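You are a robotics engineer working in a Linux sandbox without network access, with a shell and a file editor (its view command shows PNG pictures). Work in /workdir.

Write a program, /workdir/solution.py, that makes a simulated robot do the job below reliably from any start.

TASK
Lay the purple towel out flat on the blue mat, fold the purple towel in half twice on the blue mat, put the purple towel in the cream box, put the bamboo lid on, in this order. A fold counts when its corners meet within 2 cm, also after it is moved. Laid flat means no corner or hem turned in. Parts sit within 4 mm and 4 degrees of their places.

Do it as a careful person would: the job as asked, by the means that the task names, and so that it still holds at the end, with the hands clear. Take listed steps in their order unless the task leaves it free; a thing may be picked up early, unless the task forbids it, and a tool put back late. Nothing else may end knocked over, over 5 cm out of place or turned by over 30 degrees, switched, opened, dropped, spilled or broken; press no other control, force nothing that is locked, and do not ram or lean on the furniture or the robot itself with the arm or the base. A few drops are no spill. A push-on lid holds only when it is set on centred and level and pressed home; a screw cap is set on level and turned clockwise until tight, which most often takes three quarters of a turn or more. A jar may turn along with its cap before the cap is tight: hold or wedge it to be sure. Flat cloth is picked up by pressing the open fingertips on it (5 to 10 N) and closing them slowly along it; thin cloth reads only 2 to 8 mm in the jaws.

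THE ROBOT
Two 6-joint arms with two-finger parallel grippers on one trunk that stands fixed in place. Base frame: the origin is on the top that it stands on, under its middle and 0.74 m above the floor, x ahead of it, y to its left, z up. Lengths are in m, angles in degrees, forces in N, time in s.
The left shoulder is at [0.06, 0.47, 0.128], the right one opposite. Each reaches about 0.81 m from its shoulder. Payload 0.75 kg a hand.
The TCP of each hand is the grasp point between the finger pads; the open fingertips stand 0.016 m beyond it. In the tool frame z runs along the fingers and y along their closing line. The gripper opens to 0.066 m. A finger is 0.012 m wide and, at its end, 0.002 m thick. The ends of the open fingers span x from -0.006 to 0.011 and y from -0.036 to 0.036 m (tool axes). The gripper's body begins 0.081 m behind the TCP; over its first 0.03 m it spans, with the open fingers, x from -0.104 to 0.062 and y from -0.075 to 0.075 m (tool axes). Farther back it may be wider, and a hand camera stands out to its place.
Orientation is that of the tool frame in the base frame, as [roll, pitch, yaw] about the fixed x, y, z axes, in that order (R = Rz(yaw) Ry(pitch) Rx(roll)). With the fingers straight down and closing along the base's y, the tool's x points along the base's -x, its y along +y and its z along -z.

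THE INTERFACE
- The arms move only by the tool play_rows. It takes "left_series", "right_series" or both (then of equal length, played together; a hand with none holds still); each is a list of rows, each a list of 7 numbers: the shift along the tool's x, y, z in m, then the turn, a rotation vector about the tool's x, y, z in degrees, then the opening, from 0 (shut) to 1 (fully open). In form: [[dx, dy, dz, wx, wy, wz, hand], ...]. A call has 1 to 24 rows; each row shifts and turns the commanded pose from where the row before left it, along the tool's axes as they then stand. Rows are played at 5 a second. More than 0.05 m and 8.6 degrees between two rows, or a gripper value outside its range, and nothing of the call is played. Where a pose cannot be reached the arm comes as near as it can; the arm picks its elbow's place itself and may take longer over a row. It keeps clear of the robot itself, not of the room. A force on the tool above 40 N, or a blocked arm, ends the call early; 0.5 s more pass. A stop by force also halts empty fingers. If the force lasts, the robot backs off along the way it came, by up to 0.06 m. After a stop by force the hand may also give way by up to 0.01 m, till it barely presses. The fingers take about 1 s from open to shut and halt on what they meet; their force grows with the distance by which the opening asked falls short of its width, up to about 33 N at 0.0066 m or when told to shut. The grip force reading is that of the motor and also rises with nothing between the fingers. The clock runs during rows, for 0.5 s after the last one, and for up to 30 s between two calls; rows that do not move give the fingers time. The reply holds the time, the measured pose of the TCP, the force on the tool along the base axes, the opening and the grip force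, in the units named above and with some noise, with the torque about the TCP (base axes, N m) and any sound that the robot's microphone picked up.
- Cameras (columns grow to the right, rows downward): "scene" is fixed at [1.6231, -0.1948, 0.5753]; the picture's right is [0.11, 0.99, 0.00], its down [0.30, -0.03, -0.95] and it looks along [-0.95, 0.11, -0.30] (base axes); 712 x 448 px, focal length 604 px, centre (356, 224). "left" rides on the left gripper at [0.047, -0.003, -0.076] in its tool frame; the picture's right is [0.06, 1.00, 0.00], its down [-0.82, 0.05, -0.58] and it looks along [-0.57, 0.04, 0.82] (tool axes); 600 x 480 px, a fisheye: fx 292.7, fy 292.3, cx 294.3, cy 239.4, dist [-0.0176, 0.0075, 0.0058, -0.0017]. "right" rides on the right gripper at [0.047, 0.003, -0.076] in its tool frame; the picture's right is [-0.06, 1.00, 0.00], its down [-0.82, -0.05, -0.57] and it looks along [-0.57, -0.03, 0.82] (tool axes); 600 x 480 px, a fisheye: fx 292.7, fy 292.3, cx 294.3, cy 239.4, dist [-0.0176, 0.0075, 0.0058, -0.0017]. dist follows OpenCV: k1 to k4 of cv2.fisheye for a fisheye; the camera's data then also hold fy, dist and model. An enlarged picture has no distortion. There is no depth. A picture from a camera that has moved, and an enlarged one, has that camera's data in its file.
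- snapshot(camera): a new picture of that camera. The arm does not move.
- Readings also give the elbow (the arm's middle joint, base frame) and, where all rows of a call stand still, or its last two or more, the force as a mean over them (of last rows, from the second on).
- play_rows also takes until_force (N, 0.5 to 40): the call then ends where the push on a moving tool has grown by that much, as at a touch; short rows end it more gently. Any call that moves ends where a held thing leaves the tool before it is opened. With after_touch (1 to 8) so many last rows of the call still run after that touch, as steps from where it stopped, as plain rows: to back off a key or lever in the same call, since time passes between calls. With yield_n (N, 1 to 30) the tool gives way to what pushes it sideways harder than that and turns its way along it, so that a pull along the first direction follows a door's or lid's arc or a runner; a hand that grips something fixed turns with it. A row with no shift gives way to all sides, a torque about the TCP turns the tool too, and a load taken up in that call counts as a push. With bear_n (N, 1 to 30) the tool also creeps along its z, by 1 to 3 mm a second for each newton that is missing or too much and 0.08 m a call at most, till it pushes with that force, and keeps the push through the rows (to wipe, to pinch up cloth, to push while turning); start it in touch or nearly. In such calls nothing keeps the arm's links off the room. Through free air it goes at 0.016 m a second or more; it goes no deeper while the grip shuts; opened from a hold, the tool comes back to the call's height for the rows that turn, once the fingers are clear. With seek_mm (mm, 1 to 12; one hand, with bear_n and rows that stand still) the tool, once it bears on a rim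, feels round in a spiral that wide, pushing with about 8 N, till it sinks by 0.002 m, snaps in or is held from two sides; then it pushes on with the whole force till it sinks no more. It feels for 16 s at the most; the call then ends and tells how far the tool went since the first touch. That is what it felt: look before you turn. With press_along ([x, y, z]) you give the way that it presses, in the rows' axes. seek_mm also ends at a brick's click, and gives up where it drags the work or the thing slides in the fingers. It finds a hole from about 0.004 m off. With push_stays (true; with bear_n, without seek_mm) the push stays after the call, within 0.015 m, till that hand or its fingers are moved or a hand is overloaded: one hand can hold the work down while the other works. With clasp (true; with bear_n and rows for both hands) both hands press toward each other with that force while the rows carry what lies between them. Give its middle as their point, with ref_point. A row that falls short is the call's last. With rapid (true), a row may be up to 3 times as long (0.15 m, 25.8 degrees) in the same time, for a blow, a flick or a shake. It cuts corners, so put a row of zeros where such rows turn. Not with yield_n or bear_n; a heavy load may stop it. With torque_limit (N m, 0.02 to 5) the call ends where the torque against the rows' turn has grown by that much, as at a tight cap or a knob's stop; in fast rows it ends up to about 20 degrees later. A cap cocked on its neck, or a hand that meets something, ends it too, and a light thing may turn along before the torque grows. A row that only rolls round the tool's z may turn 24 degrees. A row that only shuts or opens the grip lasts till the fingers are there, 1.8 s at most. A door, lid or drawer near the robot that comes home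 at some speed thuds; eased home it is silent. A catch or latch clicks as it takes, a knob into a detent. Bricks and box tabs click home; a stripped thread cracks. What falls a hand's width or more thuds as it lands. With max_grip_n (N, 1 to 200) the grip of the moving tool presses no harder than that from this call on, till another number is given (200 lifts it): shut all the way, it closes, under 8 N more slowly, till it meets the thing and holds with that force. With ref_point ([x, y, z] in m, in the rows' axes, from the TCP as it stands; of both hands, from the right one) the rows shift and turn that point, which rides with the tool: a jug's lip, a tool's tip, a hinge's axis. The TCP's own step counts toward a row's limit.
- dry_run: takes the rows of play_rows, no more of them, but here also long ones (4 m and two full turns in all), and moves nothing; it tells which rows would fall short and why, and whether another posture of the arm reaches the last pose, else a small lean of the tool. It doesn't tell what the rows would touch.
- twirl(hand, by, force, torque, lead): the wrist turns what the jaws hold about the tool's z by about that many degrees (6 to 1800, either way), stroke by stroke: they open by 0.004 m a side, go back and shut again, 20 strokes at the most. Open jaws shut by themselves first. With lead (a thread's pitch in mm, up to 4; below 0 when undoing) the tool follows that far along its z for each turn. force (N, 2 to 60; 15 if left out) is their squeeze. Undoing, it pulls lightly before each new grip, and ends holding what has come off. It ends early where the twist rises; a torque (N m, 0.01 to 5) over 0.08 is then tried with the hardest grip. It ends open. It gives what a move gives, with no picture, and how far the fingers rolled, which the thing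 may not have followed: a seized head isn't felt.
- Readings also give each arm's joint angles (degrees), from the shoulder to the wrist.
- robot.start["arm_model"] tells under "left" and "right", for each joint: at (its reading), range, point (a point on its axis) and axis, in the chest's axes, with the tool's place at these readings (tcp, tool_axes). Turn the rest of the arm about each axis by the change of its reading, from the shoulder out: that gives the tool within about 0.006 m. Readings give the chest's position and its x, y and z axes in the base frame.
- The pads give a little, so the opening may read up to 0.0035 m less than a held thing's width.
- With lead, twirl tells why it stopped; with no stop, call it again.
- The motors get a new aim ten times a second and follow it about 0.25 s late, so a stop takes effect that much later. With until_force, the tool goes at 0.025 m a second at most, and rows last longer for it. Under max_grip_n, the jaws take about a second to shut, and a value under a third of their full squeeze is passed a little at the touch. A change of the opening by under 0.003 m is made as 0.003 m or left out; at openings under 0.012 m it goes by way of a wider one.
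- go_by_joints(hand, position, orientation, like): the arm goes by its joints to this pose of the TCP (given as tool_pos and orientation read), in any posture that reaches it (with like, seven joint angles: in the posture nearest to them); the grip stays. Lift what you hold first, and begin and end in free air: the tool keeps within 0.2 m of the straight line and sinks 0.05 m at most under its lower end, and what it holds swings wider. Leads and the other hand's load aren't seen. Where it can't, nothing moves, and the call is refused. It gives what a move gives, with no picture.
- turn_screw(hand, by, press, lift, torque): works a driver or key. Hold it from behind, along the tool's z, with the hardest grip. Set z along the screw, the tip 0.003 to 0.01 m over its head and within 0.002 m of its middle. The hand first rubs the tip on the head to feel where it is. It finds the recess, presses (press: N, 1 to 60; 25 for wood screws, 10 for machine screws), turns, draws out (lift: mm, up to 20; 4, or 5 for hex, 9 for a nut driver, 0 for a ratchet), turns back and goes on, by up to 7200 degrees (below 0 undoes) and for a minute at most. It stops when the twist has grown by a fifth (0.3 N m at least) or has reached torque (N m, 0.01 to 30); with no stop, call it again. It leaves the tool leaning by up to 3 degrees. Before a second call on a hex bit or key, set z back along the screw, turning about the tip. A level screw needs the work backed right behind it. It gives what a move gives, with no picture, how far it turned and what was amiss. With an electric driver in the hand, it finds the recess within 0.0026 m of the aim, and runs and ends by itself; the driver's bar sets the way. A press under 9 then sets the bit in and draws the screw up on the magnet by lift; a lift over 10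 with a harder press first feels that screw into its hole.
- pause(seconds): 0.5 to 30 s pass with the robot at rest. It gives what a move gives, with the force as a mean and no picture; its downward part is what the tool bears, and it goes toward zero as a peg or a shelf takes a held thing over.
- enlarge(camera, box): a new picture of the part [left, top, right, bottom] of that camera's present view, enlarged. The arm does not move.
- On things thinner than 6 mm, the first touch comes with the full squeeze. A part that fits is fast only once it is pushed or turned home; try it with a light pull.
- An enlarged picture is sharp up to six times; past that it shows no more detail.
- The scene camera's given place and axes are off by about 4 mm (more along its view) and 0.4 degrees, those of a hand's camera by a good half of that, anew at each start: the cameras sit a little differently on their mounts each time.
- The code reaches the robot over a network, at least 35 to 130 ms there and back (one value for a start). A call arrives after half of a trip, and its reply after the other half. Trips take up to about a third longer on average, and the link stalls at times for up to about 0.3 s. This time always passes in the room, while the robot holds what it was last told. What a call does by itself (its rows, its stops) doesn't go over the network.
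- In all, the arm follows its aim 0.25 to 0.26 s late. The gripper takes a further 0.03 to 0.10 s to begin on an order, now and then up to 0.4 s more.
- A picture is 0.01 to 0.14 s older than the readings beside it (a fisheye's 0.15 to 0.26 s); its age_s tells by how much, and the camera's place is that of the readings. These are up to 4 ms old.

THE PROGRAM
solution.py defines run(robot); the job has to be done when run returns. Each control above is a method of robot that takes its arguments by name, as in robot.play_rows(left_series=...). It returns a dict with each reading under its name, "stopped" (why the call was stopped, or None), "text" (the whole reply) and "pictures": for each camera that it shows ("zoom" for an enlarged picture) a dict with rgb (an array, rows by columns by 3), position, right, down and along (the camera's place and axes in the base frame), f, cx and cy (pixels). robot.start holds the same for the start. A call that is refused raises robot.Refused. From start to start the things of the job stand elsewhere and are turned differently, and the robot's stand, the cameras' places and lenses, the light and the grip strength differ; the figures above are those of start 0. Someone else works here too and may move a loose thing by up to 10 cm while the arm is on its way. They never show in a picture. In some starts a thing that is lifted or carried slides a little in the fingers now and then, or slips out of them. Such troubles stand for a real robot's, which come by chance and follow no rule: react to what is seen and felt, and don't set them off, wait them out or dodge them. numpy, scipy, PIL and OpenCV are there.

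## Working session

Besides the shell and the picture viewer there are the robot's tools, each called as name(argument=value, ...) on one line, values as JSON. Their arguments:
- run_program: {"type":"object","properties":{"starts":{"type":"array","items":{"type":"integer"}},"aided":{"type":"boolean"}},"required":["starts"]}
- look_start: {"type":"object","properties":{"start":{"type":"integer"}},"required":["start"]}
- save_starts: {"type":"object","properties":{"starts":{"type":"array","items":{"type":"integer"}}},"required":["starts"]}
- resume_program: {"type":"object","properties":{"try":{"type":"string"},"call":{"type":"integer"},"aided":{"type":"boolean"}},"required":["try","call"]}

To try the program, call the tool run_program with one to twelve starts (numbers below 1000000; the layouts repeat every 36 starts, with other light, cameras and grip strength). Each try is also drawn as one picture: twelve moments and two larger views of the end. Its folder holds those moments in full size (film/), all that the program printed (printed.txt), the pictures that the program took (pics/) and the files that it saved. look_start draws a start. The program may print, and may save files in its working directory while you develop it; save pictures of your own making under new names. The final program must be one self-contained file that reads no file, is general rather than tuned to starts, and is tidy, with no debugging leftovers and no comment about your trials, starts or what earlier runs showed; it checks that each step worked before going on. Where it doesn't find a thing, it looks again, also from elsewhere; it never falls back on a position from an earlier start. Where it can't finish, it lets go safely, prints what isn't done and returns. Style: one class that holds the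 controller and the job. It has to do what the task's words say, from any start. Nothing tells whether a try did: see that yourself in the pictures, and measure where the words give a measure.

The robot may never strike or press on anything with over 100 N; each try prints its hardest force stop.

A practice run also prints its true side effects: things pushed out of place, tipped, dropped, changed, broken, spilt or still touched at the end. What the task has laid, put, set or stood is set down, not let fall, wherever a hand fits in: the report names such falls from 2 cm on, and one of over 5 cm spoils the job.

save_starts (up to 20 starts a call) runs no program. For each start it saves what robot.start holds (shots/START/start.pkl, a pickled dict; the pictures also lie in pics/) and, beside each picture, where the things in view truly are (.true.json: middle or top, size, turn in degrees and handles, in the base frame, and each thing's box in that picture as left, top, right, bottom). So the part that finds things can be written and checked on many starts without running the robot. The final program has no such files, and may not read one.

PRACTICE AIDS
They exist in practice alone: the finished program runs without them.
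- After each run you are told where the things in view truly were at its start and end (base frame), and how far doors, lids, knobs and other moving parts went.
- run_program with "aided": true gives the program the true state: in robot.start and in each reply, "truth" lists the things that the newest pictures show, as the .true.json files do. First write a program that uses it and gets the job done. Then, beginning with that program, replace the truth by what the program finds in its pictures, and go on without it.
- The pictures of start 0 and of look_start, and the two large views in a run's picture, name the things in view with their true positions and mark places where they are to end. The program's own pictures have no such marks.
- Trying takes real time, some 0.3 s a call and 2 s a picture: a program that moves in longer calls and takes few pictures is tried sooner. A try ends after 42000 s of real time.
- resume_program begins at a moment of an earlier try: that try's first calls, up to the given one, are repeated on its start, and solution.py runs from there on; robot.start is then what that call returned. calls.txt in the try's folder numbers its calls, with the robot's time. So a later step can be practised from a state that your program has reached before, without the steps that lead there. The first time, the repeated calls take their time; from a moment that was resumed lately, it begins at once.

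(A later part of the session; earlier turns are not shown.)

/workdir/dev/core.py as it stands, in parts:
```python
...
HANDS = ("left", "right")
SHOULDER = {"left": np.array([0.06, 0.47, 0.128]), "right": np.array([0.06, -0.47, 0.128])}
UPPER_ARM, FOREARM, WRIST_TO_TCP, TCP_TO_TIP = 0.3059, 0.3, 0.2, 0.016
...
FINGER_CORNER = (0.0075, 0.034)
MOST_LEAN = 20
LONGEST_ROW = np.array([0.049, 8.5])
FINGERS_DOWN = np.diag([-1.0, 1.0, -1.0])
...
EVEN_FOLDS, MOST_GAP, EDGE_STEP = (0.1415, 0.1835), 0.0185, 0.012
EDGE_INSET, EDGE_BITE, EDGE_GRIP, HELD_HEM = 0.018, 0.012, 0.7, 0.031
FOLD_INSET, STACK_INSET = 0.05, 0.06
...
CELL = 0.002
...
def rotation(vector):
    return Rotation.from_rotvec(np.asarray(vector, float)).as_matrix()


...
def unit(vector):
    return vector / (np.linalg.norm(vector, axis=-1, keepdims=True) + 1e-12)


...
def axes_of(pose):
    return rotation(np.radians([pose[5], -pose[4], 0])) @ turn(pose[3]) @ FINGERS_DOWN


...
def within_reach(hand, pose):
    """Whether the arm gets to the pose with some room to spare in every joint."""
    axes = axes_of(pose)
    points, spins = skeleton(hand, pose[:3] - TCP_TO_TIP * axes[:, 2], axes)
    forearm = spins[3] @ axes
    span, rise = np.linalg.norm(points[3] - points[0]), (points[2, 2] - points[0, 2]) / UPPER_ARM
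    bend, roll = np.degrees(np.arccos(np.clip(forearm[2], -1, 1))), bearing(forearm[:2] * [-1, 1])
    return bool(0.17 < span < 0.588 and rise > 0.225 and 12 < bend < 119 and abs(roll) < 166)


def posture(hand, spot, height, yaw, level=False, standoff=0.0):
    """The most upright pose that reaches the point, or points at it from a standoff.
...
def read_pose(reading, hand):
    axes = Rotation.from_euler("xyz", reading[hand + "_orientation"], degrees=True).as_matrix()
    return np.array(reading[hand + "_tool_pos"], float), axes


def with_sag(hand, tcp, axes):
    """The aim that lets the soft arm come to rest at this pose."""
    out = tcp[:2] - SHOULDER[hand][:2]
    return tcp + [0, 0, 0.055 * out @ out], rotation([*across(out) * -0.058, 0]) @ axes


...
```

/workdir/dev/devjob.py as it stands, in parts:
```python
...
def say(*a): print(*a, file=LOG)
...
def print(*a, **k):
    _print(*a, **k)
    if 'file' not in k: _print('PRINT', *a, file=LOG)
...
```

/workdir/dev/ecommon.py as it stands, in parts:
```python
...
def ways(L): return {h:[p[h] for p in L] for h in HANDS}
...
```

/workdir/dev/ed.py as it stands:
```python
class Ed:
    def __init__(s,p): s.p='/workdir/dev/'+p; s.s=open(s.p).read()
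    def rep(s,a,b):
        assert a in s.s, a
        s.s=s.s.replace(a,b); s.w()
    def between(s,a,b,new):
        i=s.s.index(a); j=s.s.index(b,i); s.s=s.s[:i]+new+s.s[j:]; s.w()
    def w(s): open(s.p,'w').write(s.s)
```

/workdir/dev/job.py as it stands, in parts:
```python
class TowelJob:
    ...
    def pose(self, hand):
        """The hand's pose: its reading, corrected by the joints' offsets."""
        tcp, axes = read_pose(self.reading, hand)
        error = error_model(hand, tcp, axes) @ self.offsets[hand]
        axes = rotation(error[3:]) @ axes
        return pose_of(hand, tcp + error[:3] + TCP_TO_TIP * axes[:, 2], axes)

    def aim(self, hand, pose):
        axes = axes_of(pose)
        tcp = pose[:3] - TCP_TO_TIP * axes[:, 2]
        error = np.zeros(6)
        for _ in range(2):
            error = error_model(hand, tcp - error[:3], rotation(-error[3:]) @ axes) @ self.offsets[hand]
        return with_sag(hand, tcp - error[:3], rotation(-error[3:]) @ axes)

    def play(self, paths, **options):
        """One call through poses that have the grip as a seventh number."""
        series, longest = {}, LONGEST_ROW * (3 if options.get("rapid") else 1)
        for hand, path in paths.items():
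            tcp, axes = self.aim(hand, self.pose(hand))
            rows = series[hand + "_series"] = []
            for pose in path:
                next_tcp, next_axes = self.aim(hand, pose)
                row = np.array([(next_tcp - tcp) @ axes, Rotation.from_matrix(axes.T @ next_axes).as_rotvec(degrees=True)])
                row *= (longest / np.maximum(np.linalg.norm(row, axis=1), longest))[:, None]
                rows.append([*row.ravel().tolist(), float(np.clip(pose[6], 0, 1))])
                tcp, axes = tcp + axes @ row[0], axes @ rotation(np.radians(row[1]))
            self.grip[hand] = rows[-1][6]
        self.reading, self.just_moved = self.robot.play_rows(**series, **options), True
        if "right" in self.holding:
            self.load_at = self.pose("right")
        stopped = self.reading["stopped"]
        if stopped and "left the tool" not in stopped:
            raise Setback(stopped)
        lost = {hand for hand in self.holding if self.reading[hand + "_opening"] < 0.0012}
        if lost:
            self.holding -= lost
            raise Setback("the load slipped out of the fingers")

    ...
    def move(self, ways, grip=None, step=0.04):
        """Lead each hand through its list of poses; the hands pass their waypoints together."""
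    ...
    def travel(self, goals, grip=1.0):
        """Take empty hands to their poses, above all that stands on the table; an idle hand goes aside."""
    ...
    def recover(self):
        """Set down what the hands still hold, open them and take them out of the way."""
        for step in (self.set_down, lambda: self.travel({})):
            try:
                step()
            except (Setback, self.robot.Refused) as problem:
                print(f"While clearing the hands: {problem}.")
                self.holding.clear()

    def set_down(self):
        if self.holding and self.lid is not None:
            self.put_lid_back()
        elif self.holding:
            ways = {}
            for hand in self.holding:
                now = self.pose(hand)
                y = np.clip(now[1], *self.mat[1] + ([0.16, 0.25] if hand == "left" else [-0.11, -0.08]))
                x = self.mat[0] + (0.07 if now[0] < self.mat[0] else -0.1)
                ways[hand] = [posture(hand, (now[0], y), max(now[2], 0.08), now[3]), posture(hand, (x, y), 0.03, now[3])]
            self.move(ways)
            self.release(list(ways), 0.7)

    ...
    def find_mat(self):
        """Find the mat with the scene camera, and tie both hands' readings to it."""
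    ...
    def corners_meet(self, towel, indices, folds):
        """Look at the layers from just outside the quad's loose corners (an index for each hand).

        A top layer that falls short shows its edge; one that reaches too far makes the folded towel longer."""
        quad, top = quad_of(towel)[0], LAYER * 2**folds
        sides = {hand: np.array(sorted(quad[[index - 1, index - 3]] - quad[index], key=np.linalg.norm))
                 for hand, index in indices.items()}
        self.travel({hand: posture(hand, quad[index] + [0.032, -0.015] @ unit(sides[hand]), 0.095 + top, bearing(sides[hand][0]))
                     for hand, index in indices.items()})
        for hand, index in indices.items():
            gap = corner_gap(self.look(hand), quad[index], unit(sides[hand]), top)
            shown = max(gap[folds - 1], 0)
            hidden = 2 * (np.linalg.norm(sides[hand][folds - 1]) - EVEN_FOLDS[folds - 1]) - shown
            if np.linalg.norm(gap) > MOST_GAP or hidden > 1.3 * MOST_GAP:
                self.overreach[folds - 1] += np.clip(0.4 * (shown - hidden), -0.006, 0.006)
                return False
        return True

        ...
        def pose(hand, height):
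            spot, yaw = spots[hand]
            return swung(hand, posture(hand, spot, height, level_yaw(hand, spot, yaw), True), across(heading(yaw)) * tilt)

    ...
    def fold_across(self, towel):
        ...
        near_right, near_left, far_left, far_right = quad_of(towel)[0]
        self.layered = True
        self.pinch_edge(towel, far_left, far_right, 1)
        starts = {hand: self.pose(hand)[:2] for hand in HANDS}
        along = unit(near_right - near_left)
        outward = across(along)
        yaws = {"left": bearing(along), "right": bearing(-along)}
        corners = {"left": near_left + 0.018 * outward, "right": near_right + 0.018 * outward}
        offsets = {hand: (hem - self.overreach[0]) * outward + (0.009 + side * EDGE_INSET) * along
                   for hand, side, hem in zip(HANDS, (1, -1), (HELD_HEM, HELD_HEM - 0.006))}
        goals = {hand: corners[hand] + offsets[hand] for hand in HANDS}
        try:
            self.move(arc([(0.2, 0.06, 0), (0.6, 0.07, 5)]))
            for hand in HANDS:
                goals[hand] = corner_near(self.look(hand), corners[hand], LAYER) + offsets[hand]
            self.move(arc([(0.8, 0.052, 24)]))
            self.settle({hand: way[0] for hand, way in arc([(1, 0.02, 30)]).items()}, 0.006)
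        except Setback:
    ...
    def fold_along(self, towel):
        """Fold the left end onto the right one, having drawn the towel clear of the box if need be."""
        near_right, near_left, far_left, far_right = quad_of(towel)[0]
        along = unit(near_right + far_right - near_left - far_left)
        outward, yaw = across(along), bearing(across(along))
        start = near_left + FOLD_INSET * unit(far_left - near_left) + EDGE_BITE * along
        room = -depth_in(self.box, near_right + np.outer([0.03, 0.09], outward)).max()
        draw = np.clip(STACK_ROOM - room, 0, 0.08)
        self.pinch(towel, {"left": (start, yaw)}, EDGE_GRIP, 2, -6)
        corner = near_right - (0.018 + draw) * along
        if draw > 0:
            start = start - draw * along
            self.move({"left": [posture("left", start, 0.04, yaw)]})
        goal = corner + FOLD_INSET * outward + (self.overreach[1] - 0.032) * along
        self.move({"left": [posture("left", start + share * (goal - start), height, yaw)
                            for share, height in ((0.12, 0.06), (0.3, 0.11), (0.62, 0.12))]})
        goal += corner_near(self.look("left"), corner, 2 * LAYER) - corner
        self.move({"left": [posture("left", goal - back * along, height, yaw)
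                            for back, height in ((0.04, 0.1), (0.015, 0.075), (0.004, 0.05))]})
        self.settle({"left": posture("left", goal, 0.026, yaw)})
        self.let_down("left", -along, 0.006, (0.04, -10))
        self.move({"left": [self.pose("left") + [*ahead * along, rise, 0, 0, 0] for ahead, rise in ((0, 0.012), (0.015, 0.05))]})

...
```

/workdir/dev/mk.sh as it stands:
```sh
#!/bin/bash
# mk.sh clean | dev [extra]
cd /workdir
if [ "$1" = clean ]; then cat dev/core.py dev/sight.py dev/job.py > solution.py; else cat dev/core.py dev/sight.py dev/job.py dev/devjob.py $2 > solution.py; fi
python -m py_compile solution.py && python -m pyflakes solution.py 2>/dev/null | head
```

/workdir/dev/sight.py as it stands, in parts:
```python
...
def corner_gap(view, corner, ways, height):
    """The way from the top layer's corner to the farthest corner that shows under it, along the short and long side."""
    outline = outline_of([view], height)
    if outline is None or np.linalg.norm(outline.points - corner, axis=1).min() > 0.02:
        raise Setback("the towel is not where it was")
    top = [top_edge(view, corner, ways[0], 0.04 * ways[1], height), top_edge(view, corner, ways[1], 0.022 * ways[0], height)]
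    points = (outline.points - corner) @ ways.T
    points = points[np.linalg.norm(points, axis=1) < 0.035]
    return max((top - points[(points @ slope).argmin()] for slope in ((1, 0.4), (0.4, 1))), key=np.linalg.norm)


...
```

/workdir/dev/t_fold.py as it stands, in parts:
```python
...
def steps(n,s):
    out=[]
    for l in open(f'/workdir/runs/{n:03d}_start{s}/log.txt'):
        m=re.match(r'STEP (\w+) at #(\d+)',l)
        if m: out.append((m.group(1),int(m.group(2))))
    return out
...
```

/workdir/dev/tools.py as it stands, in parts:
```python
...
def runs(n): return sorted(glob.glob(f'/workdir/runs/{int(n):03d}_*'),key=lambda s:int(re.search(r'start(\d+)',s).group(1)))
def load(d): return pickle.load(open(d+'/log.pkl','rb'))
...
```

```bash
cd /workdir/dev; cat > t_el.py <<'EOF'
exec(open('/workdir/dev/t_fold.py').read().split("if __name__")[0])
for n in sys.argv[1:]:
  for d in runs(n):
    V,C=load(d); s=int(d.split('start')[1]); S=steps(int(n),s); out={}
    for i,c in enumerate(C):
        if c[0]!='play_rows': continue
        nm=[m for m,a in S if a<=i][-1]
        for h in HANDS:
            q=c[2][h+'_joint angles']
            if q[3]<27 or q[1]>67 or q[5]>122 or abs(q[6])>168: out.setdefault((nm,h[0]),[]).append((i+1,q[1],q[3],q[5],q[6]))
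    print(d[-11:],'offs',(V[-1]['offsets']['left'][6:]*1000).round(),(V[-1]['offsets']['right'][6:]*1000).round())
    for k,v in out.items(): print('   ',k,len(v),min(v,key=lambda x:x[2]))
EOF
python t_el.py 51 46
```

```text
051_start10 offs [ 2. -1. -3.] [1. 1. 1.]
051_start15 offs [ 2. -5. -2.] [-19.  -5.   1.]
    ('lay_by_diagonal', 'r') 2 (60, 34.9, 25.8, 114.3, -25.9)
    ('lay_out', 'r') 9 (250, 52.8, 9.3, 100.4, -46.4)
    ('fold_across', 'r') 5 (141, 64.6, 18.7, 96.8, -47.9)
    ('survey', 'r') 39 (321, 64.3, 8.9, 123.7, 16.2)
    ('recover', 'r') 38 (362, 67.4, 10.3, 125.8, 27.3)
051_start34 offs [11.  7. -2.] [13. 14.  2.]
051_start35 offs [ 2.  3. -2.] [-1.  7.  3.]
/046_start7 offs [-5. -6. -1.] [ -3. -10.   2.]
    ('fold_along', 'l') 1 (122, 56.0, 25.2, 100.8, 63.9)
/046_start8 offs [ 5.  3. -2.] [5. 7. 1.]
046_start34 offs [11.  7. -3.] [12. 14.  2.]
    ('fold_along', 'l') 1 (193, 61.3, 15.9, 103.7, 63.9)
046_start35 offs [ 2.  3. -3.] [0. 6. 4.]
    ('release_stack', 'r') 4 (273, 36.5, 70.7, 76.7, 174.8)
```

```bash
cd /workdir/dev; grep -E "look right|^STEP (make|hang|lay|fold|find_)|BOX" ../runs/051_start15/log.txt | head -40 | cut -c1-250; python t_fold.py 51 lay_out 15 | head -50
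```

```text
STEP find_mat at #0 t0.0 v0
    #5 look right v2 True [-10.8   2.8  -0.6] [ 0.4 -3.2  1.6] th [0.9, -0.0, -0.1, -2.7, -2.0, -1.9] [-16.0, -2.0, -1.0] pose [ 0.3   -0.082  0.293  1.853  4.349  2.306] cpu 0.2
STEP find_box at #5 t6.2 v3
    #8 look right v3 True [-7.6 -1.3 -1.1] [-0.5 -3.4  1.8] th [0.9, 0.1, -0.2, -2.7, -2.2, -1.8] [-16.0, -4.0, -1.0] pose [ 0.313 -0.261  0.304 -0.489  0.098  0.011] cpu 0.1
    #11 look right v4 True [-8.7  0.1 -1. ] [ 0.  -3.4  1.7] th [0.9, 0.1, -0.3, -2.7, -2.2, -1.9] [-17.0, -4.0, -1.0] pose [  0.286  -0.218   0.312 -23.652   0.17    0.087] cpu 0.2
  BOX [0.3092, -0.2189, 0.053, -24.5827, 0.2489, -0.9315] lid None [('cream box', {'centre': [0.316, -0.211, 0.028], 'yaw': 66.0, 'tilt': 0}), ('bamboo lid', {'centre': [0.333, -0.477, 0.017], 'yaw': 93.0, 'tilt': 0})]
STEP make_room at #12 t13.2 v6
STEP find_box at #15 t23.9 v6
    #18 look right v6 True [-8.9  0.1 -1. ] [ 0.  -3.4  1.7] th [0.9, 0.1, -0.3, -2.7, -2.2, -1.9] [-17.0, -4.0, -1.0] pose [  0.291  -0.214   0.313 -24.489  -0.233   0.194] cpu 0.1
    #21 look right v7 True [-8.6 -0.5 -0.8] [-0.1 -3.5  1.8] th [0.9, 0.1, -0.3, -2.7, -2.2, -1.9] [-18.0, -4.0, -1.0] pose [  0.276  -0.239   0.308 -18.496  -0.228  -0.369] cpu 0.4
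  BOX [0.298, -0.253, 0.053, -18.9769, 0.7674, -0.6431] lid None [('cream box', {'centre': [0.306, -0.245, 0.028], 'yaw': 71.0, 'tilt': 0}), ('bamboo lid', {'centre': [0.333, -0.48, 0.017], 'yaw': 92.0, 'tilt': 0})]
STEP hang_by_tip at #38 t46.8 v15
    #52 look right v17 True [-13.    2.9  -2.2] [ 1.1 -3.4  2.2] th [0.9, 0.4, -0.4, -2.7, -2.4, -1.8] [-19.0, -5.0, -0.0] pose [ 0.253 -0.011  0.176 79.57   0.238  0.226] cpu 0.1
    #55 look right v18 True [-14.7   2.5  -2.4] [ 1.3 -3.6  2.4] th [0.7, 0.6, -0.5, -2.6, -2.5, -1.9] [-19.0, -6.0, 0.0] pose [ 0.243  0.1    0.058 85.622  0.962 10.141] cpu 0.2
STEP lay_by_diagonal at #59 t84.4 v19
    #71 look right v22 True [-11.8   2.4  -0.8] [ 0.7 -3.5  1.3] th [0.7, 0.6, -0.5, -2.7, -2.4, -2.0] [-20.0, -6.0, 1.0] pose [ 0.291 -0.049  0.298  0.4    5.378 10.874] cpu 0.1
STEP lay_out at #71 t98.8 v23
    #75 look right v24 True [-11.1   0.2  -2.7] [-0.1 -3.6  2.5] th [0.8, 0.5, -0.4, -2.6, -2.4, -1.9] [-19.0, -5.0, 0.0] pose [  0.442  -0.069   0.075 124.756   1.055   1.623] cpu 0.1
    #90 look right v28 True [-12.1   2.7  -0.5] [ 0.9 -3.3  1.1] th [0.8, 0.5, -0.4, -2.6, -2.4, -1.9] [-19.0, -5.0, 0.0] pose [ 0.276 -0.059  0.328  0.603  5.297 10.335] cpu 0.1
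STEP lay_out at #90 t130.6 v29
    #94 look right v30 True [-11.9   2.1  -2. ] [ 1.1 -3.2  3.5] th [0.8, 0.5, -0.4, -2.6, -2.4, -1.9] [-19.0, -5.0, 0.0] pose [ 0.241 -0.067  0.059 90.239  0.175  0.257] cpu 0.1
    #109 look right v34 True [-11.8   2.8  -0.5] [ 0.9 -3.3  1.2] th [0.8, 0.5, -0.4, -2.6, -2.4, -1.9] [-19.0, -5.0, 1.0] pose [ 0.267 -0.064  0.326  0.887  4.979 10.039] cpu 0.1
STEP lay_out at #109 t162.5 v35
    #113 look right v36 True [-10.5  -0.5  -2.5] [-0.2 -3.5  2.9] th [0.7, 0.5, -0.3, -2.6, -2.4, -1.9] [-19.0, -5.0, 1.0] pose [ 0.437 -0.104  0.062 80.489  0.585  0.746] cpu 0.1
    #131 look right v40 True [-11.5   2.6  -0.4] [ 0.8 -3.4  1.4] th [0.7, 0.5, -0.3, -2.6, -2.4, -1.9] [-19.0, -5.0, 1.0] pose [ 0.281 -0.057  0.302 -0.141  5.137  9.504] cpu 0.2
STEP fold_across at #131 t192.3 v41
    #135 look right v42 True [-11.4  -0.6  -3.1] [-0.4 -3.7  1.9] th [0.7, 0.5, -0.4, -2.6, -2.4, -2.0] [-19.0, -5.0, 1.0] pose [ 0.483 -0.063  0.069 91.286  0.522  9.053] cpu 0.1
    #145 look right v44 True [-11.2   1.5  -1.2] [ 0.3 -3.3  3.4] th [0.7, 0.5, -0.4, -2.6, -2.4, -2.0] [-19.0, -5.0, 1.0] pose [ 0.346 -0.073  0.069 91.246  5.234  0.182] cpu 0.1
    #157 look right v48 True [-12.3   3.4  -0.7] [ 1.2 -3.2  1.2] th [0.7, 0.5, -0.4, -2.6, -2.4, -2.0] [-19.0, -5.0, 1.0] pose [ 0.229 -0.059  0.326  0.605  2.883  8.593] cpu 0.1
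    #161 look right v50 True [-10.8   1.5  -1.6] [ 0.8 -3.3  3.2] th [0.7, 0.5, -0.4, -2.6, -2.4, -2.0] [-19.0, -5.0, 1.0] pose [ 0.257 -0.107  0.11   2.922  0.507  0.626] cpu 0.1
STEP fold_along at #161 t225.1 v51
    #186 look right v56 True [-11.9   3.1  -1.3] [ 1.1 -3.   1.3] th [0.7, 0.5, -0.4, -2.6, -2.4, -2.0] [-19.0, -5.0, 1.0] pose [ 0.231 -0.097  0.324  0.153  1.132  2.518] cpu 0.2
    #201 look right v60 True [-12.2   3.2  -1.8] [ 1.1 -2.9  1.2] th [0.7, 0.5, -0.4, -2.6, -2.4, -2.0] [-19.0, -5.0, 1.0] pose [ 0.244 -0.097  0.325 -0.077  0.234  0.705] cpu 0.2
STEP hang_by_tip at #201 t285.6 v61
    #217 look right v63 True [-12.6   2.8  -2.4] [ 1.1 -3.2  2.2] th [0.7, 0.5, -0.4, -2.6, -2.4, -2.0] [-19.0, -5.0, 1.0] pose [ 0.251 -0.013  0.178 79.552  0.164  0.106] cpu 0.2
    #220 look right v64 True [-14.8   2.9  -2.6] [ 1.5 -3.2  2.4] th [0.7, 0.6, -0.4, -2.6, -2.4, -2.0] [-19.0, -5.0, 1.0] pose [ 0.21   0.092  0.063 77.599  1.078  4.897] cpu 0.2
STEP lay_by_diagonal at #226 t329.0 v65
    #238 look right v68 True [-11.2   1.8  -0.2] [ 0.4 -3.6  1.4] th [0.7, 0.6, -0.4, -2.6, -2.4, -2.0] [-19.0, -5.0, 1.0] pose [ 0.32  -0.056  0.293  0.493  7.427 12.502] cpu 0.2
STEP lay_out at #238 t344.0 v69
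    #242 look right v70 True [-11.3  -0.   -2.8] [-0.1 -3.5  2.5] th [0.7, 0.5, -0.4, -2.6, -2.4, -2.0] [-19.0, -5.0, 1.0] pose [  0.438  -0.063   0.076 108.032   1.291   1.585] cpu 0.2
-- 51 15 lay_out 71
72 l[248, 231, 65] o45.8 r[449, -60, 75] o46.6 [[259 54 5] [472 376 9] [228 239 7] [441 -73 5]]
76 l[248, 234, 17] o45.8 r[449, -60, 20] o46.6 [[259 54 5] [472 376 9] [228 239 7] [442 -73 4]]
77 l[249, 233, 5] o45.8 r[451, -60, 6] o46.6 [[259 54 5] [472 376 9] [228 239 8] [442 -73 3]]
78 l[253, 234, 2] o6.9 r[450, -60, 5] o6.1 [[262 50 4] [460 380 14] [241 245 6] [453 -64 3]]
79 l[244, 238, 35] o5.1 r[446, -62, 28] o4.6 [[262 50 4] [456 381 11] [233 250 39] [448 -67 25]]
80 l[558, 298, 331] o5.0 r[562, -49, 315] o4.2 [[563 -77 104] [542 303 63] [556 316 331] [564 -50 310]]
81 l[250, 303, 14] o4.8 r[249, -64, 17] o4.2 [[453 -78 3] [519 294 3] [249 319 18] [252 -65 10]]
82 l[249, 304, 12] o32.8 r[249, -64, 17] o33.1 [[453 -78 3] [520 294 3] [237 318 20] [259 -66 3]]
83 l[244, 308, 85] o32.8 r[248, -66, 87] o33.1 [[453 -78 3] [520 294 3] [225 318 7] [259 -66 3]]
-- 51 15 lay_out 90
91 l[241, 303, 61] o45.8 r[248, -58, 60] o46.1 [[453 -78 3] [520 294 3] [225 318 7] [259 -66 3]]
95 l[238, 305, 18] o45.8 r[246, -53, 18] o46.1 [[453 -78 3] [520 294 3] [225 318 7] [259 -66 3]]
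96 l[239, 305, 5] o45.8 r[246, -53, 7] o46.1 [[453 -78 3] [520 294 3] [225 318 7] [260 -66 2]]
97 l[241, 304, 2] o8.2 r[249, -52, 5] o5.6 [[456 -101 3] [505 294 3] [237 317 7] [250 -58 2]]
98 l[234, 308, 38] o3.8 r[242, -59, 25] o5.1 [[448 -103 3] [496 290 3] [232 322 41] [241 -64 21]]
99 l[558, 298, 329] o3.8 r[555, -48, 336] o4.5 [[537 -78 133] [576 274 61] [557 313 328] [552 -50 321]]
100 l[249, 306, 13] o3.7 r[248, -63, 10] o4.5 [[453 -117 3] [517 276 3] [249 320 16] [237 -73 3]]
101 l[249, 307, 12] o32.6 r[248, -63, 10] o33.4 [[454 -117 3] [517 276 3] [237 316 17] [228 -70 2]]
102 l[244, 311, 84] o32.6 r[246, -67, 80] o33.4 [[454 -117 3] [517 276 3] [224 316 7] [231 -74 3]]
-- 51 15 lay_out 109
110 l[501, 259, 64] o45.8 r[444, -94, 65] o46.1 [[454 -117 3] [517 276 3] [224 316 7] [231 -74 3]]
114 l[501, 263, 17] o45.8 r[444, -97, 19] o46.1 [[454 -117 3] [517 276 3] [224 316 7] [231 -74 3]]
115 l[502, 262, 7] o45.8 r[446, -95, 6] o46.1 [[454 -117 3] [517 276 3] [224 316 7] [231 -74 3]]
116 l[504, 262, 2] o4.2 r[445, -92, 3] o4.2 [[445 -110 2] [507 274 3] [244 319 4] [243 -74 3]]
117 l[498, 263, 26] o4.0 r[441, -100, 24] o4.0 [[440 -118 25] [501 276 27] [244 319 5] [243 -74 3]]
118 l[141, 304, 318] o4.0 r[143, -53, 321] o4.0 [[143 -71 319] [144 319 319] [134 323 50] [133 -73 50]]
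119 l[476, 301, 22] o4.0 r[480, -61, 27] o4.0 [[481 -80 26] [477 314 23] [210 314 5] [215 -83 4]]
120 l[478, 302, 22] o33.0 r[481, -60, 27] o33.0 [[496 -79 28] [491 312 22] [210 314 5] [215 -83 4]]
121 l[478, 302, 65] o33.0 r[482, -59, 76] o33.0 [[510 -80 3] [506 313 3] [210 314 5] [215 -83 4]]
122 l[478, 302, 101] o33.0 r[479, -61, 73] o33.0 [[510 -80 3] [506 313 3] [210 314 5] [215 -83 4]]
123 l[480, 302, 105] o33.0 r[479, -61, 75] o33.0 [[510 -80 3] [506 313 3] [210 314 5] [215 -83 4]]
124 l[479, 302, 104] o33.0 r[478, -63, 81] o33.0 [[510 -80 3] [506 313 3] [210 314 5] [215 -83 4]]
-- 51 15 lay_out 238
239 l[338, 282, 63] o46.6 r[444, -54, 77] o46.1 [[378 15 5] [444 336 3] [466 329 5] [444 -34 2]]
243 l[338, 280, 16] o46.6 r[442, -58, 19] o46.1 [[378 15 5] [444 336 3] [466 329 5] [444 -34 2]]
244 l[336, 281, 15] o46.6 r[442, -58, 13] o46.1 [[378 15 5] [444 336 3] [466 329 5] [444 -34 2]]
245 l[336, 281, 15] o46.6 r[445, -55, 17] o46.1 [[378 15 5] [444 336 3] [466 329 5] [444 -34 2]]
246 l[340, 276, 9] o46.6 r[445, -54, 7] o46.1 [[378 15 5] [444 336 3] [466 329 5] [444 -34 2]]
247 l[345, 273, 5] o4.6 r[443, -54, 0] o5.8 [[379 15 3] [431 338 3] [449 333 5] [442 -34 2]]
248 l[332, 280, 33] o4.5 r[442, -55, 30] o5.6 [[387 1 4] [424 338 3] [436 332 9] [440 -43 8]]
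249 l[558, 295, 331] o4.3 r[557, -48, 335] o5.4 [[530 -17 252] [546 319 196] [558 307 207] [530 -36 257]]
250 l[514, 290, 256] o4.2 r[504, -54, 196] o5.4 [[469 -22 131] [489 314 125] [508 307 133] [475 -42 131]]
```

```bash
cd /workdir/dev; cat > e3.py <<'EOF'
from ed import Ed
s=Ed('sight.py')
s.rep("    points = (outline.points - corner) @ ways.T\n","    points = (outline.points - corner) @ ways.T - CELL\n")
c=Ed('core.py')
c.rep('MOST_LEAN = 20\n','MOST_LEAN, LONGEST_SPAN = 20, 0.588\n')
c.rep('0.17 < span < 0.588','0.17 < span < LONGEST_SPAN')
c.rep('def with_sag(','''def eased(hand, tcp, axes):
    """The tool swung outward about its fingertips as far as it takes to keep the elbow bent."""
    tip = tcp + TCP_TO_TIP * axes[:, 2]
    hinge = unit(np.cross(tip - SHOULDER[hand], [0, 0, 1]))
    for lean in np.arange(0, 20, 0.5):
        leaned = rotation(np.radians(lean) * hinge) @ axes
        if np.linalg.norm(tip - (TCP_TO_TIP + WRIST_TO_TCP) * leaned[:, 2] - SHOULDER[hand]) < LONGEST_SPAN + 0.001:
            break
    return tip - TCP_TO_TIP * leaned[:, 2], leaned


def with_sag(''')
j=Ed('job.py')
j.rep("return with_sag(hand, tcp - error[:3], rotation(-error[3:]) @ axes)","return with_sag(hand, *eased(hand, tcp - error[:3], rotation(-error[3:]) @ axes))")
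j.rep("tcp, axes = self.aim(hand, self.pose(hand))","tcp, axes = with_sag(hand, *read_pose(self.reading, hand))")
j.rep("hidden > 1.3 * MOST_GAP","hidden > 1.15 * MOST_GAP")
j.rep("(0.009 + side * EDGE_INSET)","(0.011 + side * EDGE_INSET)")
j.rep("(HELD_HEM, HELD_HEM - 0.006)","(HELD_HEM - 0.003, HELD_HEM - 0.008)")
j.rep("goal = corner + FOLD_INSET * outward + (self.overreach[1] - 0.032) * along","goal = corner + (FOLD_INSET + 0.003) * outward + (self.overreach[1] - 0.034) * along")
EOF
python e3.py; cat > x_stuck.py <<'EOF'
_eased = eased
def experiment(j):
    global eased
    j.find_mat()
    def show(tag): say(tag, j.reading['right_joint angles'], j.pose('right').round(3))
    def attempt(tag, f):
        try: f(); show(tag + ' ok')
        except (Setback, j.robot.Refused) as e: show(tag + ' FAILED ' + str(e)[:80])
    def stretch():
        j.travel({'right': posture('right', (0.44, -0.06), 0.12, 90)})
        j.move({'right': [posture('right', (x, -0.06), z, 90) for x, z in ((0.5, 0.23), (0.55, 0.32))]}); show('out')
        j.move({'right': [posture('right', (x, -0.06), z, 90) for x, z in ((0.51, 0.24), (0.43, 0.19), (0.34, 0.115))]})
    attempt('eased', stretch)
    eased = lambda hand, tcp, axes: (tcp, axes)
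    for way in ('joints', 'slow'):
        for k in range(3):
            try:
                stretch(); show('not stuck')
                far = posture('right', (0.55, -0.06), 0.25, 90) + [0.01 * k + 0.01, 0.01 * k + 0.01, 0, 0, 0, 0]
                j.move({'right': [far]}); show('far'); j.move({'right': [posture('right', (0.43, -0.06), 0.19, 90)]}); show('back')
            except Setback as e:
                show('stuck ' + str(e)[:60]); break
        goal = posture('right', (0.3, -0.2), 0.25, 45); ax = axes_of(goal)
        if way == 'joints':
            def f():
                j.reading = j.robot.go_by_joints(hand='right', position=(goal[:3] - 0.016 * ax[:, 2]).tolist(), orientation=Rotation.from_matrix(ax).as_euler('xyz', degrees=True).tolist()); say(j.reading['text'][:300])
            attempt('joints', f)
        else:
            attempt('slow', lambda: j.move({'right': [goal]}, step=0.01))
        attempt('after', lambda: j.travel({}))
EOF
./mk.sh dev dev/x_stuck.py
```

```text
(no output)
```

run_program(starts=[15], aided=true)

```text
start 15: the program ran to its end; ended at 67 s after 37 calls; force stops 0; side effects: none; picture: runs/052_start15/film.png
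truly, at the start (base frame, m): purple towel middle [0.318, 0.472, 0.026], its own corners [[0.321, 0.391, 0.003], [0.42, 0.501, 0.01], [0.205, 0.516, 0.003], [0.35, 0.383, 0.045]], 23% lying open; blue mat top [0.385, 0.105, 0.0], turned 90.0 degrees; cream box middle [0.316, -0.211, 0.028], turned 66.0 degrees; bamboo lid middle [0.333, -0.477, 0.017], turned 93.0 degrees
truly, at the end (base frame, m): purple towel middle [0.318, 0.472, 0.026], its own corners [[0.321, 0.391, 0.003], [0.42, 0.501, 0.01], [0.205, 0.516, 0.003], [0.35, 0.383, 0.045]], 23% lying open; blue mat top [0.385, 0.105, 0.0], turned 90.0 degrees; cream box top [0.316, -0.211, 0.005], turned 66.0 degrees; cream box middle [0.316, -0.211, 0.028], turned 66.0 degrees; bamboo lid middle [0.333, -0.477, 0.017], turned 93.0 degrees
```

```bash
cd /workdir/dev; tail -n +8 ../runs/052_start15/log.txt | cut -c1-220
```

```text
out [38.5, 32.8, 0.0, 39.2, 3.2, 61.6, -49.2] [ 0.553 -0.053  0.296 90.391 37.122 31.181]
    #8 t14.7 w6 n9 |r [0.3549, -0.0635, 0.136] [177.7, 0.5, -92.8] F[8.4, 11.2, 1.7] o0.0659 g0.0 
eased ok [53.2, 31.1, 0.0, 62.4, 2.2, 87.4, -34.2] [ 0.345 -0.061  0.119 90.127  1.124  0.747]
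    #9 t16.3 w4 n5 |r [0.4459, -0.0655, 0.1465] [179.4, 3.8, -92.7] F[-12.8, -12.7, -3.9] o0.0659 g0.2 
    #10 t18.1 w5 n6 |r [0.5594, -0.061, 0.3091] [-145.8, 29.6, -83.3] F[1.1, 1.9, -3.5] o0.0659 g0.0 
out [38.4, 40.0, 0.0, 23.6, 3.1, 72.5, -48.7] [ 0.556 -0.053  0.302 89.968 35.337 29.516]
    #11 t20.5 w7 n9 |r [0.3525, -0.0643, 0.1356] [177.6, 0.4, -92.8] F[9.7, 11.7, 1.2] o0.0659 g0.1 
not stuck [53.4, 30.7, 0.0, 63.2, 2.1, 87.1, -34.0] [ 0.343 -0.062  0.118 90.137  1.02   0.66 ]
    #12 t22.5 w6 n7 |r [0.5469, -0.0577, 0.2555] [-155.9, 23.6, -87.9] F[-0.2, -0.7, -1.0] o0.0659 g0.1  right hand out of reach, approached as far as the arm can: row 7 (row 7: the arm is stretched; short by 0.019 m and
far [39.5, 47.6, 0.0, 15.4, 2.5, 83.9, -47.1] [ 0.543 -0.05   0.245 89.287 27.036 22.664]
    #13 t23.9 w5 n4 |r [0.4401, -0.0647, 0.1968] [-176.7, 7.1, -91.5] F[0.8, 1.0, -2.5] o0.0659 g0.1 
back [46.0, 40.4, 0.0, 34.7, 2.3, 97.5, -41.9] [ 0.432 -0.061  0.181 90.552  6.784  6.816]
    #14 t25.2 w4 n4 |r [0.4449, -0.0624, 0.1559] [-179.5, 4.5, -92.1] F[-3.4, -1.6, 1.4] o0.0659 g0.1 
    #15 t27.0 w5 n6 |r [0.5609, -0.0639, 0.3028] [-146.3, 29.6, -83.9] F[-0.1, 0.0, -4.2] o0.0659 g0.0 
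out [38.1, 38.4, 0.0, 27.8, 3.3, 70.3, -48.7] [ 0.558 -0.055  0.296 89.622 35.097 29.234]
    #16 t29.4 w7 n9 |r [0.3526, -0.0632, 0.1327] [177.5, 0.2, -92.8] F[8.9, 11.6, 1.7] o0.0659 g0.1 
not stuck [53.4, 31.2, 0.0, 62.9, 2.2, 87.1, -34.0] [ 0.343 -0.061  0.116 90.14   0.913  0.468]
    #17 t31.2 w6 n7 |r [0.5308, -0.0528, 0.2538] [-158.0, 21.7, -88.4] F[-2.7, -3.2, -1.0] o0.0659 g0.0  right hand out of reach, approached as far as the arm can: row 6 (row 6: the arm is stretched; short by 0.012 m and
    #18 t32.0 w2 n2 |r [0.5318, -0.0515, 0.2532] [-157.6, 21.9, -88.2] F[-3.5, -2.6, 0.6] o0.0659 g0.1  right hand out of reach, approached as far as the arm can: row 1 (row 1: the arm is stretched; short by 0.02 m and 2
    #19 t32.8 w2 n2 |r [0.5332, -0.0514, 0.2501] [-158.0, 21.9, -88.2] F[-3.7, -1.9, -0.4] o0.0659 g0.0  right hand out of reach, approached as far as the arm can: row 1 (row 1: the arm is stretched; short by 0.02 m and 
    #20 t33.5 w2 n2 |r [0.535, -0.0515, 0.2509] [-157.5, 22.1, -87.9] F[-2.0, -1.4, 0.7] o0.0659 g0.0  right hand out of reach, approached as far as the arm can: row 1 (row 1: the arm is stretched; short by 0.018 m and 2
stuck a hand does not get to its place [40.8, 49.2, 0.0, 12.5, 1.8, 87.3, -46.4] [ 0.53  -0.044  0.24  89.843 25.393 21.425]
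t: 35.6
left_tool_pos: [0.3048, 0.4251, 0.2702]
left_orientation: [178.5, 2.7, 179.4]
left_contact_force: [1.4, -1.3, 1.2]
left_moment: [0.01, 0.05, 0.05]
left_opening: 0.0659
left_finger_force: 0.1
left_joint angles: [12.1, -21.9, 0.0, 104.0, -2.0, 95.6, 11.2]
left_elbow: [0.0051, 0.4821, 0.429]
ri
joints ok [48.0, 2.3, 0.0, 81.7, 0.0, 97.4, 2.8] [ 0.297 -0.199  0.24  47.693  2.421 -1.138]
    #22 t37.6 w7 n7 |r [0.2837, -0.3557, 0.2562] [177.4, -2.3, -162.5] F[5.3, 4.1, 3.6] o0.0659 g0.1 
after ok [24.8, -19.0, 0.0, 104.3, 2.9, 96.6, 7.6] [ 0.277 -0.36   0.239 19.942  0.075  0.298]
    #23 t40.6 w9 n12 |r [0.4492, -0.0692, 0.1464] [179.6, 3.1, -93.1] F[-12.1, -13.1, -5.2] o0.0659 g0.0 
    #24 t42.3 w6 n6 |r [0.5579, -0.0588, 0.3104] [-145.8, 29.9, -82.6] F[3.2, 3.7, -1.7] o0.0659 g0.1 
out [38.4, 40.2, 0.0, 23.1, 3.8, 72.7, -49.3] [ 0.555 -0.05   0.303 90.539 34.967 30.166]
    #25 t44.7 w8 n9 |r [0.3506, -0.0647, 0.1324] [177.5, 0.2, -93.1] F[9.2, 10.4, 1.5] o0.0659 g0.1 
not stuck [53.5, 30.6, 0.0, 64.0, 2.2, 86.7, -33.6] [ 0.341 -0.063  0.115 89.861  0.913  0.486]
    #26 t46.7 w6 n7 |r [0.5453, -0.0566, 0.2654] [-154.8, 24.3, -87.3] F[-5.7, -2.6, -0.2] o0.0659 g0.0  right hand out of reach, approached as far as the arm can: row 7 (row 7: the arm is stretched; short by 0.02 m and 
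far [39.7, 47.4, 0.0, 14.1, 2.3, 84.1, -47.1] [ 0.541 -0.049  0.256 89.453 27.935 23.498]
    #27 t48.3 w5 n4 |r [0.44, -0.0677, 0.1964] [-177.2, 7.0, -91.6] F[-7.4, -8.6, -6.0] o0.0659 g0.0 
back [45.7, 40.1, 0.0, 35.4, 2.7, 97.5, -42.1] [ 0.432 -0.064  0.18  90.488  6.292  6.704]
    #28 t49.6 w5 n4 |r [0.4452, -0.0607, 0.1434] [179.6, 3.8, -92.3] F[-3.8, -4.1, -0.7] o0.0659 g0.0 
    #29 t51.6 w7 n7 |r [0.5591, -0.0618, 0.3137] [-145.3, 30.0, -83.3] F[10.5, 9.6, 6.1] o0.0659 g0.0 
out [38.4, 39.4, 0.0, 24.2, 3.0, 72.0, -48.5] [ 0.556 -0.053  0.307 89.695 35.857 29.817]
    #30 t54.1 w9 n9 |r [0.3492, -0.0675, 0.1291] [177.2, -0.1, -92.8] F[7.9, 10.0, 1.3] o0.0659 g0.0 
not stuck [53.4, 30.3, 0.0, 65.2, 2.2, 86.2, -34.0] [ 0.34  -0.065  0.112 90.182  0.601  0.178]
    #31 t56.0 w6 n7 |r [0.5271, -0.0511, 0.2383] [-160.1, 20.1, -89.4] F[-1.8, -1.0, -1.2] o0.0659 g0.0  right hand out of reach, approached as far as the arm can: row 6 (row 6: the arm is stretched; short by 0.018 m and
    #32 t56.8 w2 n2 |r [0.5288, -0.049, 0.241] [-159.2, 20.9, -88.4] F[2.7, 2.4, -0.6] o0.0659 g0.0  right hand out of reach, approached as far as the arm can: row 1 (row 1: the arm is stretched; short by 0.025 m and 4.0
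    #33 t57.5 w2 n2 |r [0.5293, -0.0509, 0.2488] [-158.5, 21.5, -88.3] F[-4.1, -3.7, 0.0] o0.0659 g0.0  right hand out of reach, approached as far as the arm can: row 1 (row 1: the arm is stretched; short by 0.022 m and 
    #34 t58.3 w2 n2 |r [0.5337, -0.049, 0.2361] [-159.0, 21.0, -88.3] F[2.2, 2.4, -1.8] o0.0659 g0.2  right hand out of reach, approached as far as the arm can: row 1 (row 1: the arm is stretched; short by 0.021 m and 3.
stuck a hand does not get to its place [41.1, 50.4, 0.0, 12.6, 1.8, 87.8, -46.3] [ 0.529 -0.042  0.225 89.992 23.997 20.332]
    #35 t63.7 w13 n24 |r [0.3433, -0.1806, 0.2616] [178.2, 2.6, -131.4] F[7.9, 6.9, 3.2] o0.0659 g0.2 
    #36 t65.3 w5 n5 |r [0.3094, -0.2009, 0.2689] [177.3, -2.0, -137.2] F[7.6, 5.6, 4.2] o0.0659 g0.1 
slow ok [45.7, 3.3, 0.0, 78.3, 2.8, 100.3, 3.3] [ 0.301 -0.201  0.251 45.075  0.061  0.341]
    #37 t67.2 w5 n7 |r [0.2836, -0.3546, 0.2597] [177.6, -2.4, -162.2] F[5.3, 3.9, 5.3] o0.0659 g0.0 
after ok [25.2, -18.7, 0.0, 103.3, 2.7, 97.5, 7.7] [ 0.277 -0.359  0.242 20.214  0.043  0.085]
END 67.2
```

```bash
cd /workdir/dev; cat > e4.py <<'EOF'
from ed import Ed
j=Ed('job.py')
j.rep("for step in (self.set_down, lambda","for step in (self.bend_elbows, self.set_down, lambda")
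j.rep('''    def set_down(self):''','''    def bend_elbows(self):
        """An arm that is nearly straight stalls on its own friction in straight moves, but not by its joints."""
        for hand in HANDS:
            if self.reading[hand + "_joint angles"][3] < 20:
                tcp = read_pose(self.reading, hand)[0]
                goal = tcp + 0.07 * unit(SHOULDER[hand] - tcp) + [0, 0, 0.05]
                self.reading = self.robot.go_by_joints(hand=hand, position=goal.tolist(), orientation=self.reading[hand + "_orientation"])

    def set_down(self):''')
EOF
python e4.py; ./mk.sh dev
```

```text
(no output)
```

run_program(starts=[36,37,38,39], aided=true)

```text
start 36: the program ran to its end; ended at 520 s after 313 calls; force stops 0; side effects: none; picture: runs/053_start36/film.png
truly, at the start (base frame, m): purple towel middle [0.295, 0.421, 0.021], its own corners [[0.276, 0.344, 0.003], [0.411, 0.413, 0.01], [0.218, 0.506, 0.003], [0.295, 0.324, 0.047]], 31% lying open; blue mat top [0.335, 0.105, 0.0], turned 90.0 degrees; cream box top [0.322, -0.229, 0.005], turned 95.0 degrees; cream box middle [0.322, -0.229, 0.028], turned 95.0 degrees; bamboo lid middle [0.288, -0.491, 0.017], turned 91.0 degrees
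truly, at the end (base frame, m): purple towel middle [0.265, 0.114, 0.006], its own corners [[0.2, 0.305, 0.012], [0.195, -0.092, 0.019], [0.191, -0.077, 0.003], [0.206, 0.32, 0.003]], 52% lying open; blue mat top [0.335, 0.105, 0.0], turned 90.0 degrees; cream box top [0.322, -0.229, 0.005], turned 95.0 degrees; cream box middle [0.322, -0.229, 0.028], turned 95.0 degrees; bamboo lid middle [0.288, -0.491, 0.017], turned 91.0 degrees
Traceback (most recent call last):
  File "solution.py", line 1402, in picture
    v = super().picture(camera)
  File "solution.py", line 804, in picture
    self.reading, self.just_moved = self.robot.pause(seconds=0.5), False
                                    ~~~~~~~~~~~~~~~~^^^^^^^^^^^^^
  File "solution.py", line 1377, in f
    if s.t > CAP: raise KeyboardInterrupt('cap')
                  ^^^^^^^^^^^^^^^^^^^^^^^^^^^^^^
KeyboardInterrupt: cap

start 37: the program ran to its end; ended at 521 s after 318 calls; force stops 0; side effects: tw towel is still touched; picture: runs/053_start37/film.png
truly, at the start (base frame, m): purple towel middle [0.345, 0.524, 0.027], its own corners [[0.34, 0.441, 0.003], [0.449, 0.548, 0.009], [0.229, 0.587, 0.003], [0.374, 0.431, 0.04]], 23% lying open; blue mat top [0.335, 0.155, 0.0], turned 90.0 degrees; cream box top [0.334, -0.176, 0.005], turned 92.0 degrees; cream box middle [0.334, -0.176, 0.028], turned 92.0 degrees; bamboo lid middle [0.326, -0.416, 0.017], turned 94.0 degrees
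truly, at the end (base frame, m): purple towel middle [0.563, 0.155, 0.21], its own corners [[0.586, 0.349, 0.061], [0.538, -0.019, 0.092], [0.558, -0.028, 0.328], [0.556, 0.35, 0.331]], 17% lying open; blue mat top [0.335, 0.155, 0.0], turned 90.0 degrees; cream box middle [0.338, -0.176, 0.028], turned 92.0 degrees; bamboo lid middle [0.326, -0.416, 0.017], turned 94.0 degrees
Trying again: the folds came apart in the box.
Traceback (most recent call last):
  File "solution.py", line 732, in move
    self.play({hand: path[:24] for hand, path in paths.items()})
    ~~~~~~~~~^^^^^^^^^^^^^^^^^^^^^^^^^^^^^^^^^^^^^^^^^^^^^^^^^^^
  File "solution.py", line 703, in play
    self.reading, self.just_moved = self.robot.play_rows(**series, **options), True
                                    ~~~~~~~~~~~~~~~~~~~~^^^^^^^^^^^^^^^^^^^^^
  File "solution.py", line 1377, in f
    if s.t > CAP: raise KeyboardInterrupt('cap')
                  ^^^^^^^^^^^^^^^^^^^^^^^^^^^^^^
KeyboardInterrupt: cap

start 38: the program ran to its end; ended at 521 s after 316 calls; force stops 0; side effects: tw towel is still touched; picture: runs/053_start38/film.png
truly, at the start (base frame, m): purple towel middle [0.395, 0.521, 0.026], its own corners [[0.398, 0.44, 0.003], [0.497, 0.55, 0.01], [0.282, 0.564, 0.003], [0.427, 0.432, 0.045]], 23% lying open; blue mat top [0.385, 0.155, 0.0], turned 90.0 degrees; cream box top [0.372, -0.181, 0.005], turned 96.0 degrees; cream box middle [0.372, -0.181, 0.028], turned 96.0 degrees; bamboo lid middle [0.326, -0.444, 0.017], turned 93.0 degrees
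truly, at the end (base frame, m): purple towel middle [0.246, 0.289, 0.07], its own corners [[0.209, 0.172, 0.016], [0.279, 0.336, 0.089], [0.25, 0.335, 0.073], [0.283, 0.195, 0.003]], 19% lying open; blue mat top [0.385, 0.155, 0.0], turned 90.0 degrees; cream box top [0.372, -0.183, 0.005], turned 95.0 degrees; cream box middle [0.372, -0.183, 0.028], turned 95.0 degrees; bamboo lid middle [0.326, -0.444, 0.017], turned 93.0 degrees
Traceback (most recent call last):
  File "solution.py", line 732, in move
    self.play({hand: path[:24] for hand, path in paths.items()})
    ~~~~~~~~~^^^^^^^^^^^^^^^^^^^^^^^^^^^^^^^^^^^^^^^^^^^^^^^^^^^
  File "solution.py", line 703, in play
    self.reading, self.just_moved = self.robot.play_rows(**series, **options), True
                                    ~~~~~~~~~~~~~~~~~~~~^^^^^^^^^^^^^^^^^^^^^
  File "solution.py", line 1377, in f
    if s.t > CAP: raise KeyboardInterrupt('cap')
                  ^^^^^^^^^^^^^^^^^^^^^^^^^^^^^^
KeyboardInterrupt: cap

start 39: the program ran to its end; ended at 526 s after 328 calls; force stops 0; side effects: none; picture: runs/053_start39/film.png
truly, at the start (base frame, m): purple towel middle [0.368, 0.422, 0.026], its own corners [[0.359, 0.341, 0.003], [0.476, 0.429, 0.01], [0.269, 0.491, 0.003], [0.374, 0.32, 0.039]], 24% lying open; blue mat top [0.335, 0.055, 0.0], turned 90.0 degrees; cream box top [0.308, -0.28, 0.005], turned 98.0 degrees; cream box middle [0.308, -0.28, 0.028], turned 98.0 degrees; bamboo lid middle [0.312, -0.527, 0.017], turned 97.0 degrees; mirror pan middle [0.269, 0.25, -0.172], turned 90.0 degrees; lamp cover board middle [0.195, 0.25, -0.187], turned 90.0 degrees
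truly, at the end (base frame, m): purple towel middle [0.322, -0.278, 0.017], its own corners [[0.43, -0.326, 0.008], [0.415, -0.332, 0.029], [0.424, -0.334, 0.019], [0.438, -0.327, 0.017]], 27% lying open; blue mat top [0.335, 0.055, 0.0], turned 90.0 degrees; cream box top [0.314, -0.279, 0.005], turned 99.0 degrees; cream box middle [0.314, -0.279, 0.028], turned 99.0 degrees; bamboo lid middle [0.312, -0.527, 0.017], turned 97.0 degrees; lamp tube board middle [0.195, -0.36, -0.183], turned 90.0 degrees; fan parts board middle [0.195, -0.36, -0.353], turned 90.0 degrees
Trying again: the folds came apart in the box.
Trying again: the load slipped out of the fingers.
Traceback (most recent call last):
  File "solution.py", line 732, in move
    self.play({hand: path[:24] for hand, path in paths.items()})
    ~~~~~~~~~^^^^^^^^^^^^^^^^^^^^^^^^^^^^^^^^^^^^^^^^^^^^^^^^^^^
  File "solution.py", line 703, in play
    self.reading, self.just_moved = self.robot.play_rows(**series, **options), True
                                    ~~~~~~~~~~~~~~~~~~~~^^^^^^^^^^^^^^^^^^^^^
  File "solution.py", line 1377, in f
    if s.t > CAP: raise KeyboardInterrupt('cap')
                  ^^^^^^^^^^^^^^^^^^^^^^^^^^^^^^
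KeyboardInterrupt: cap
```

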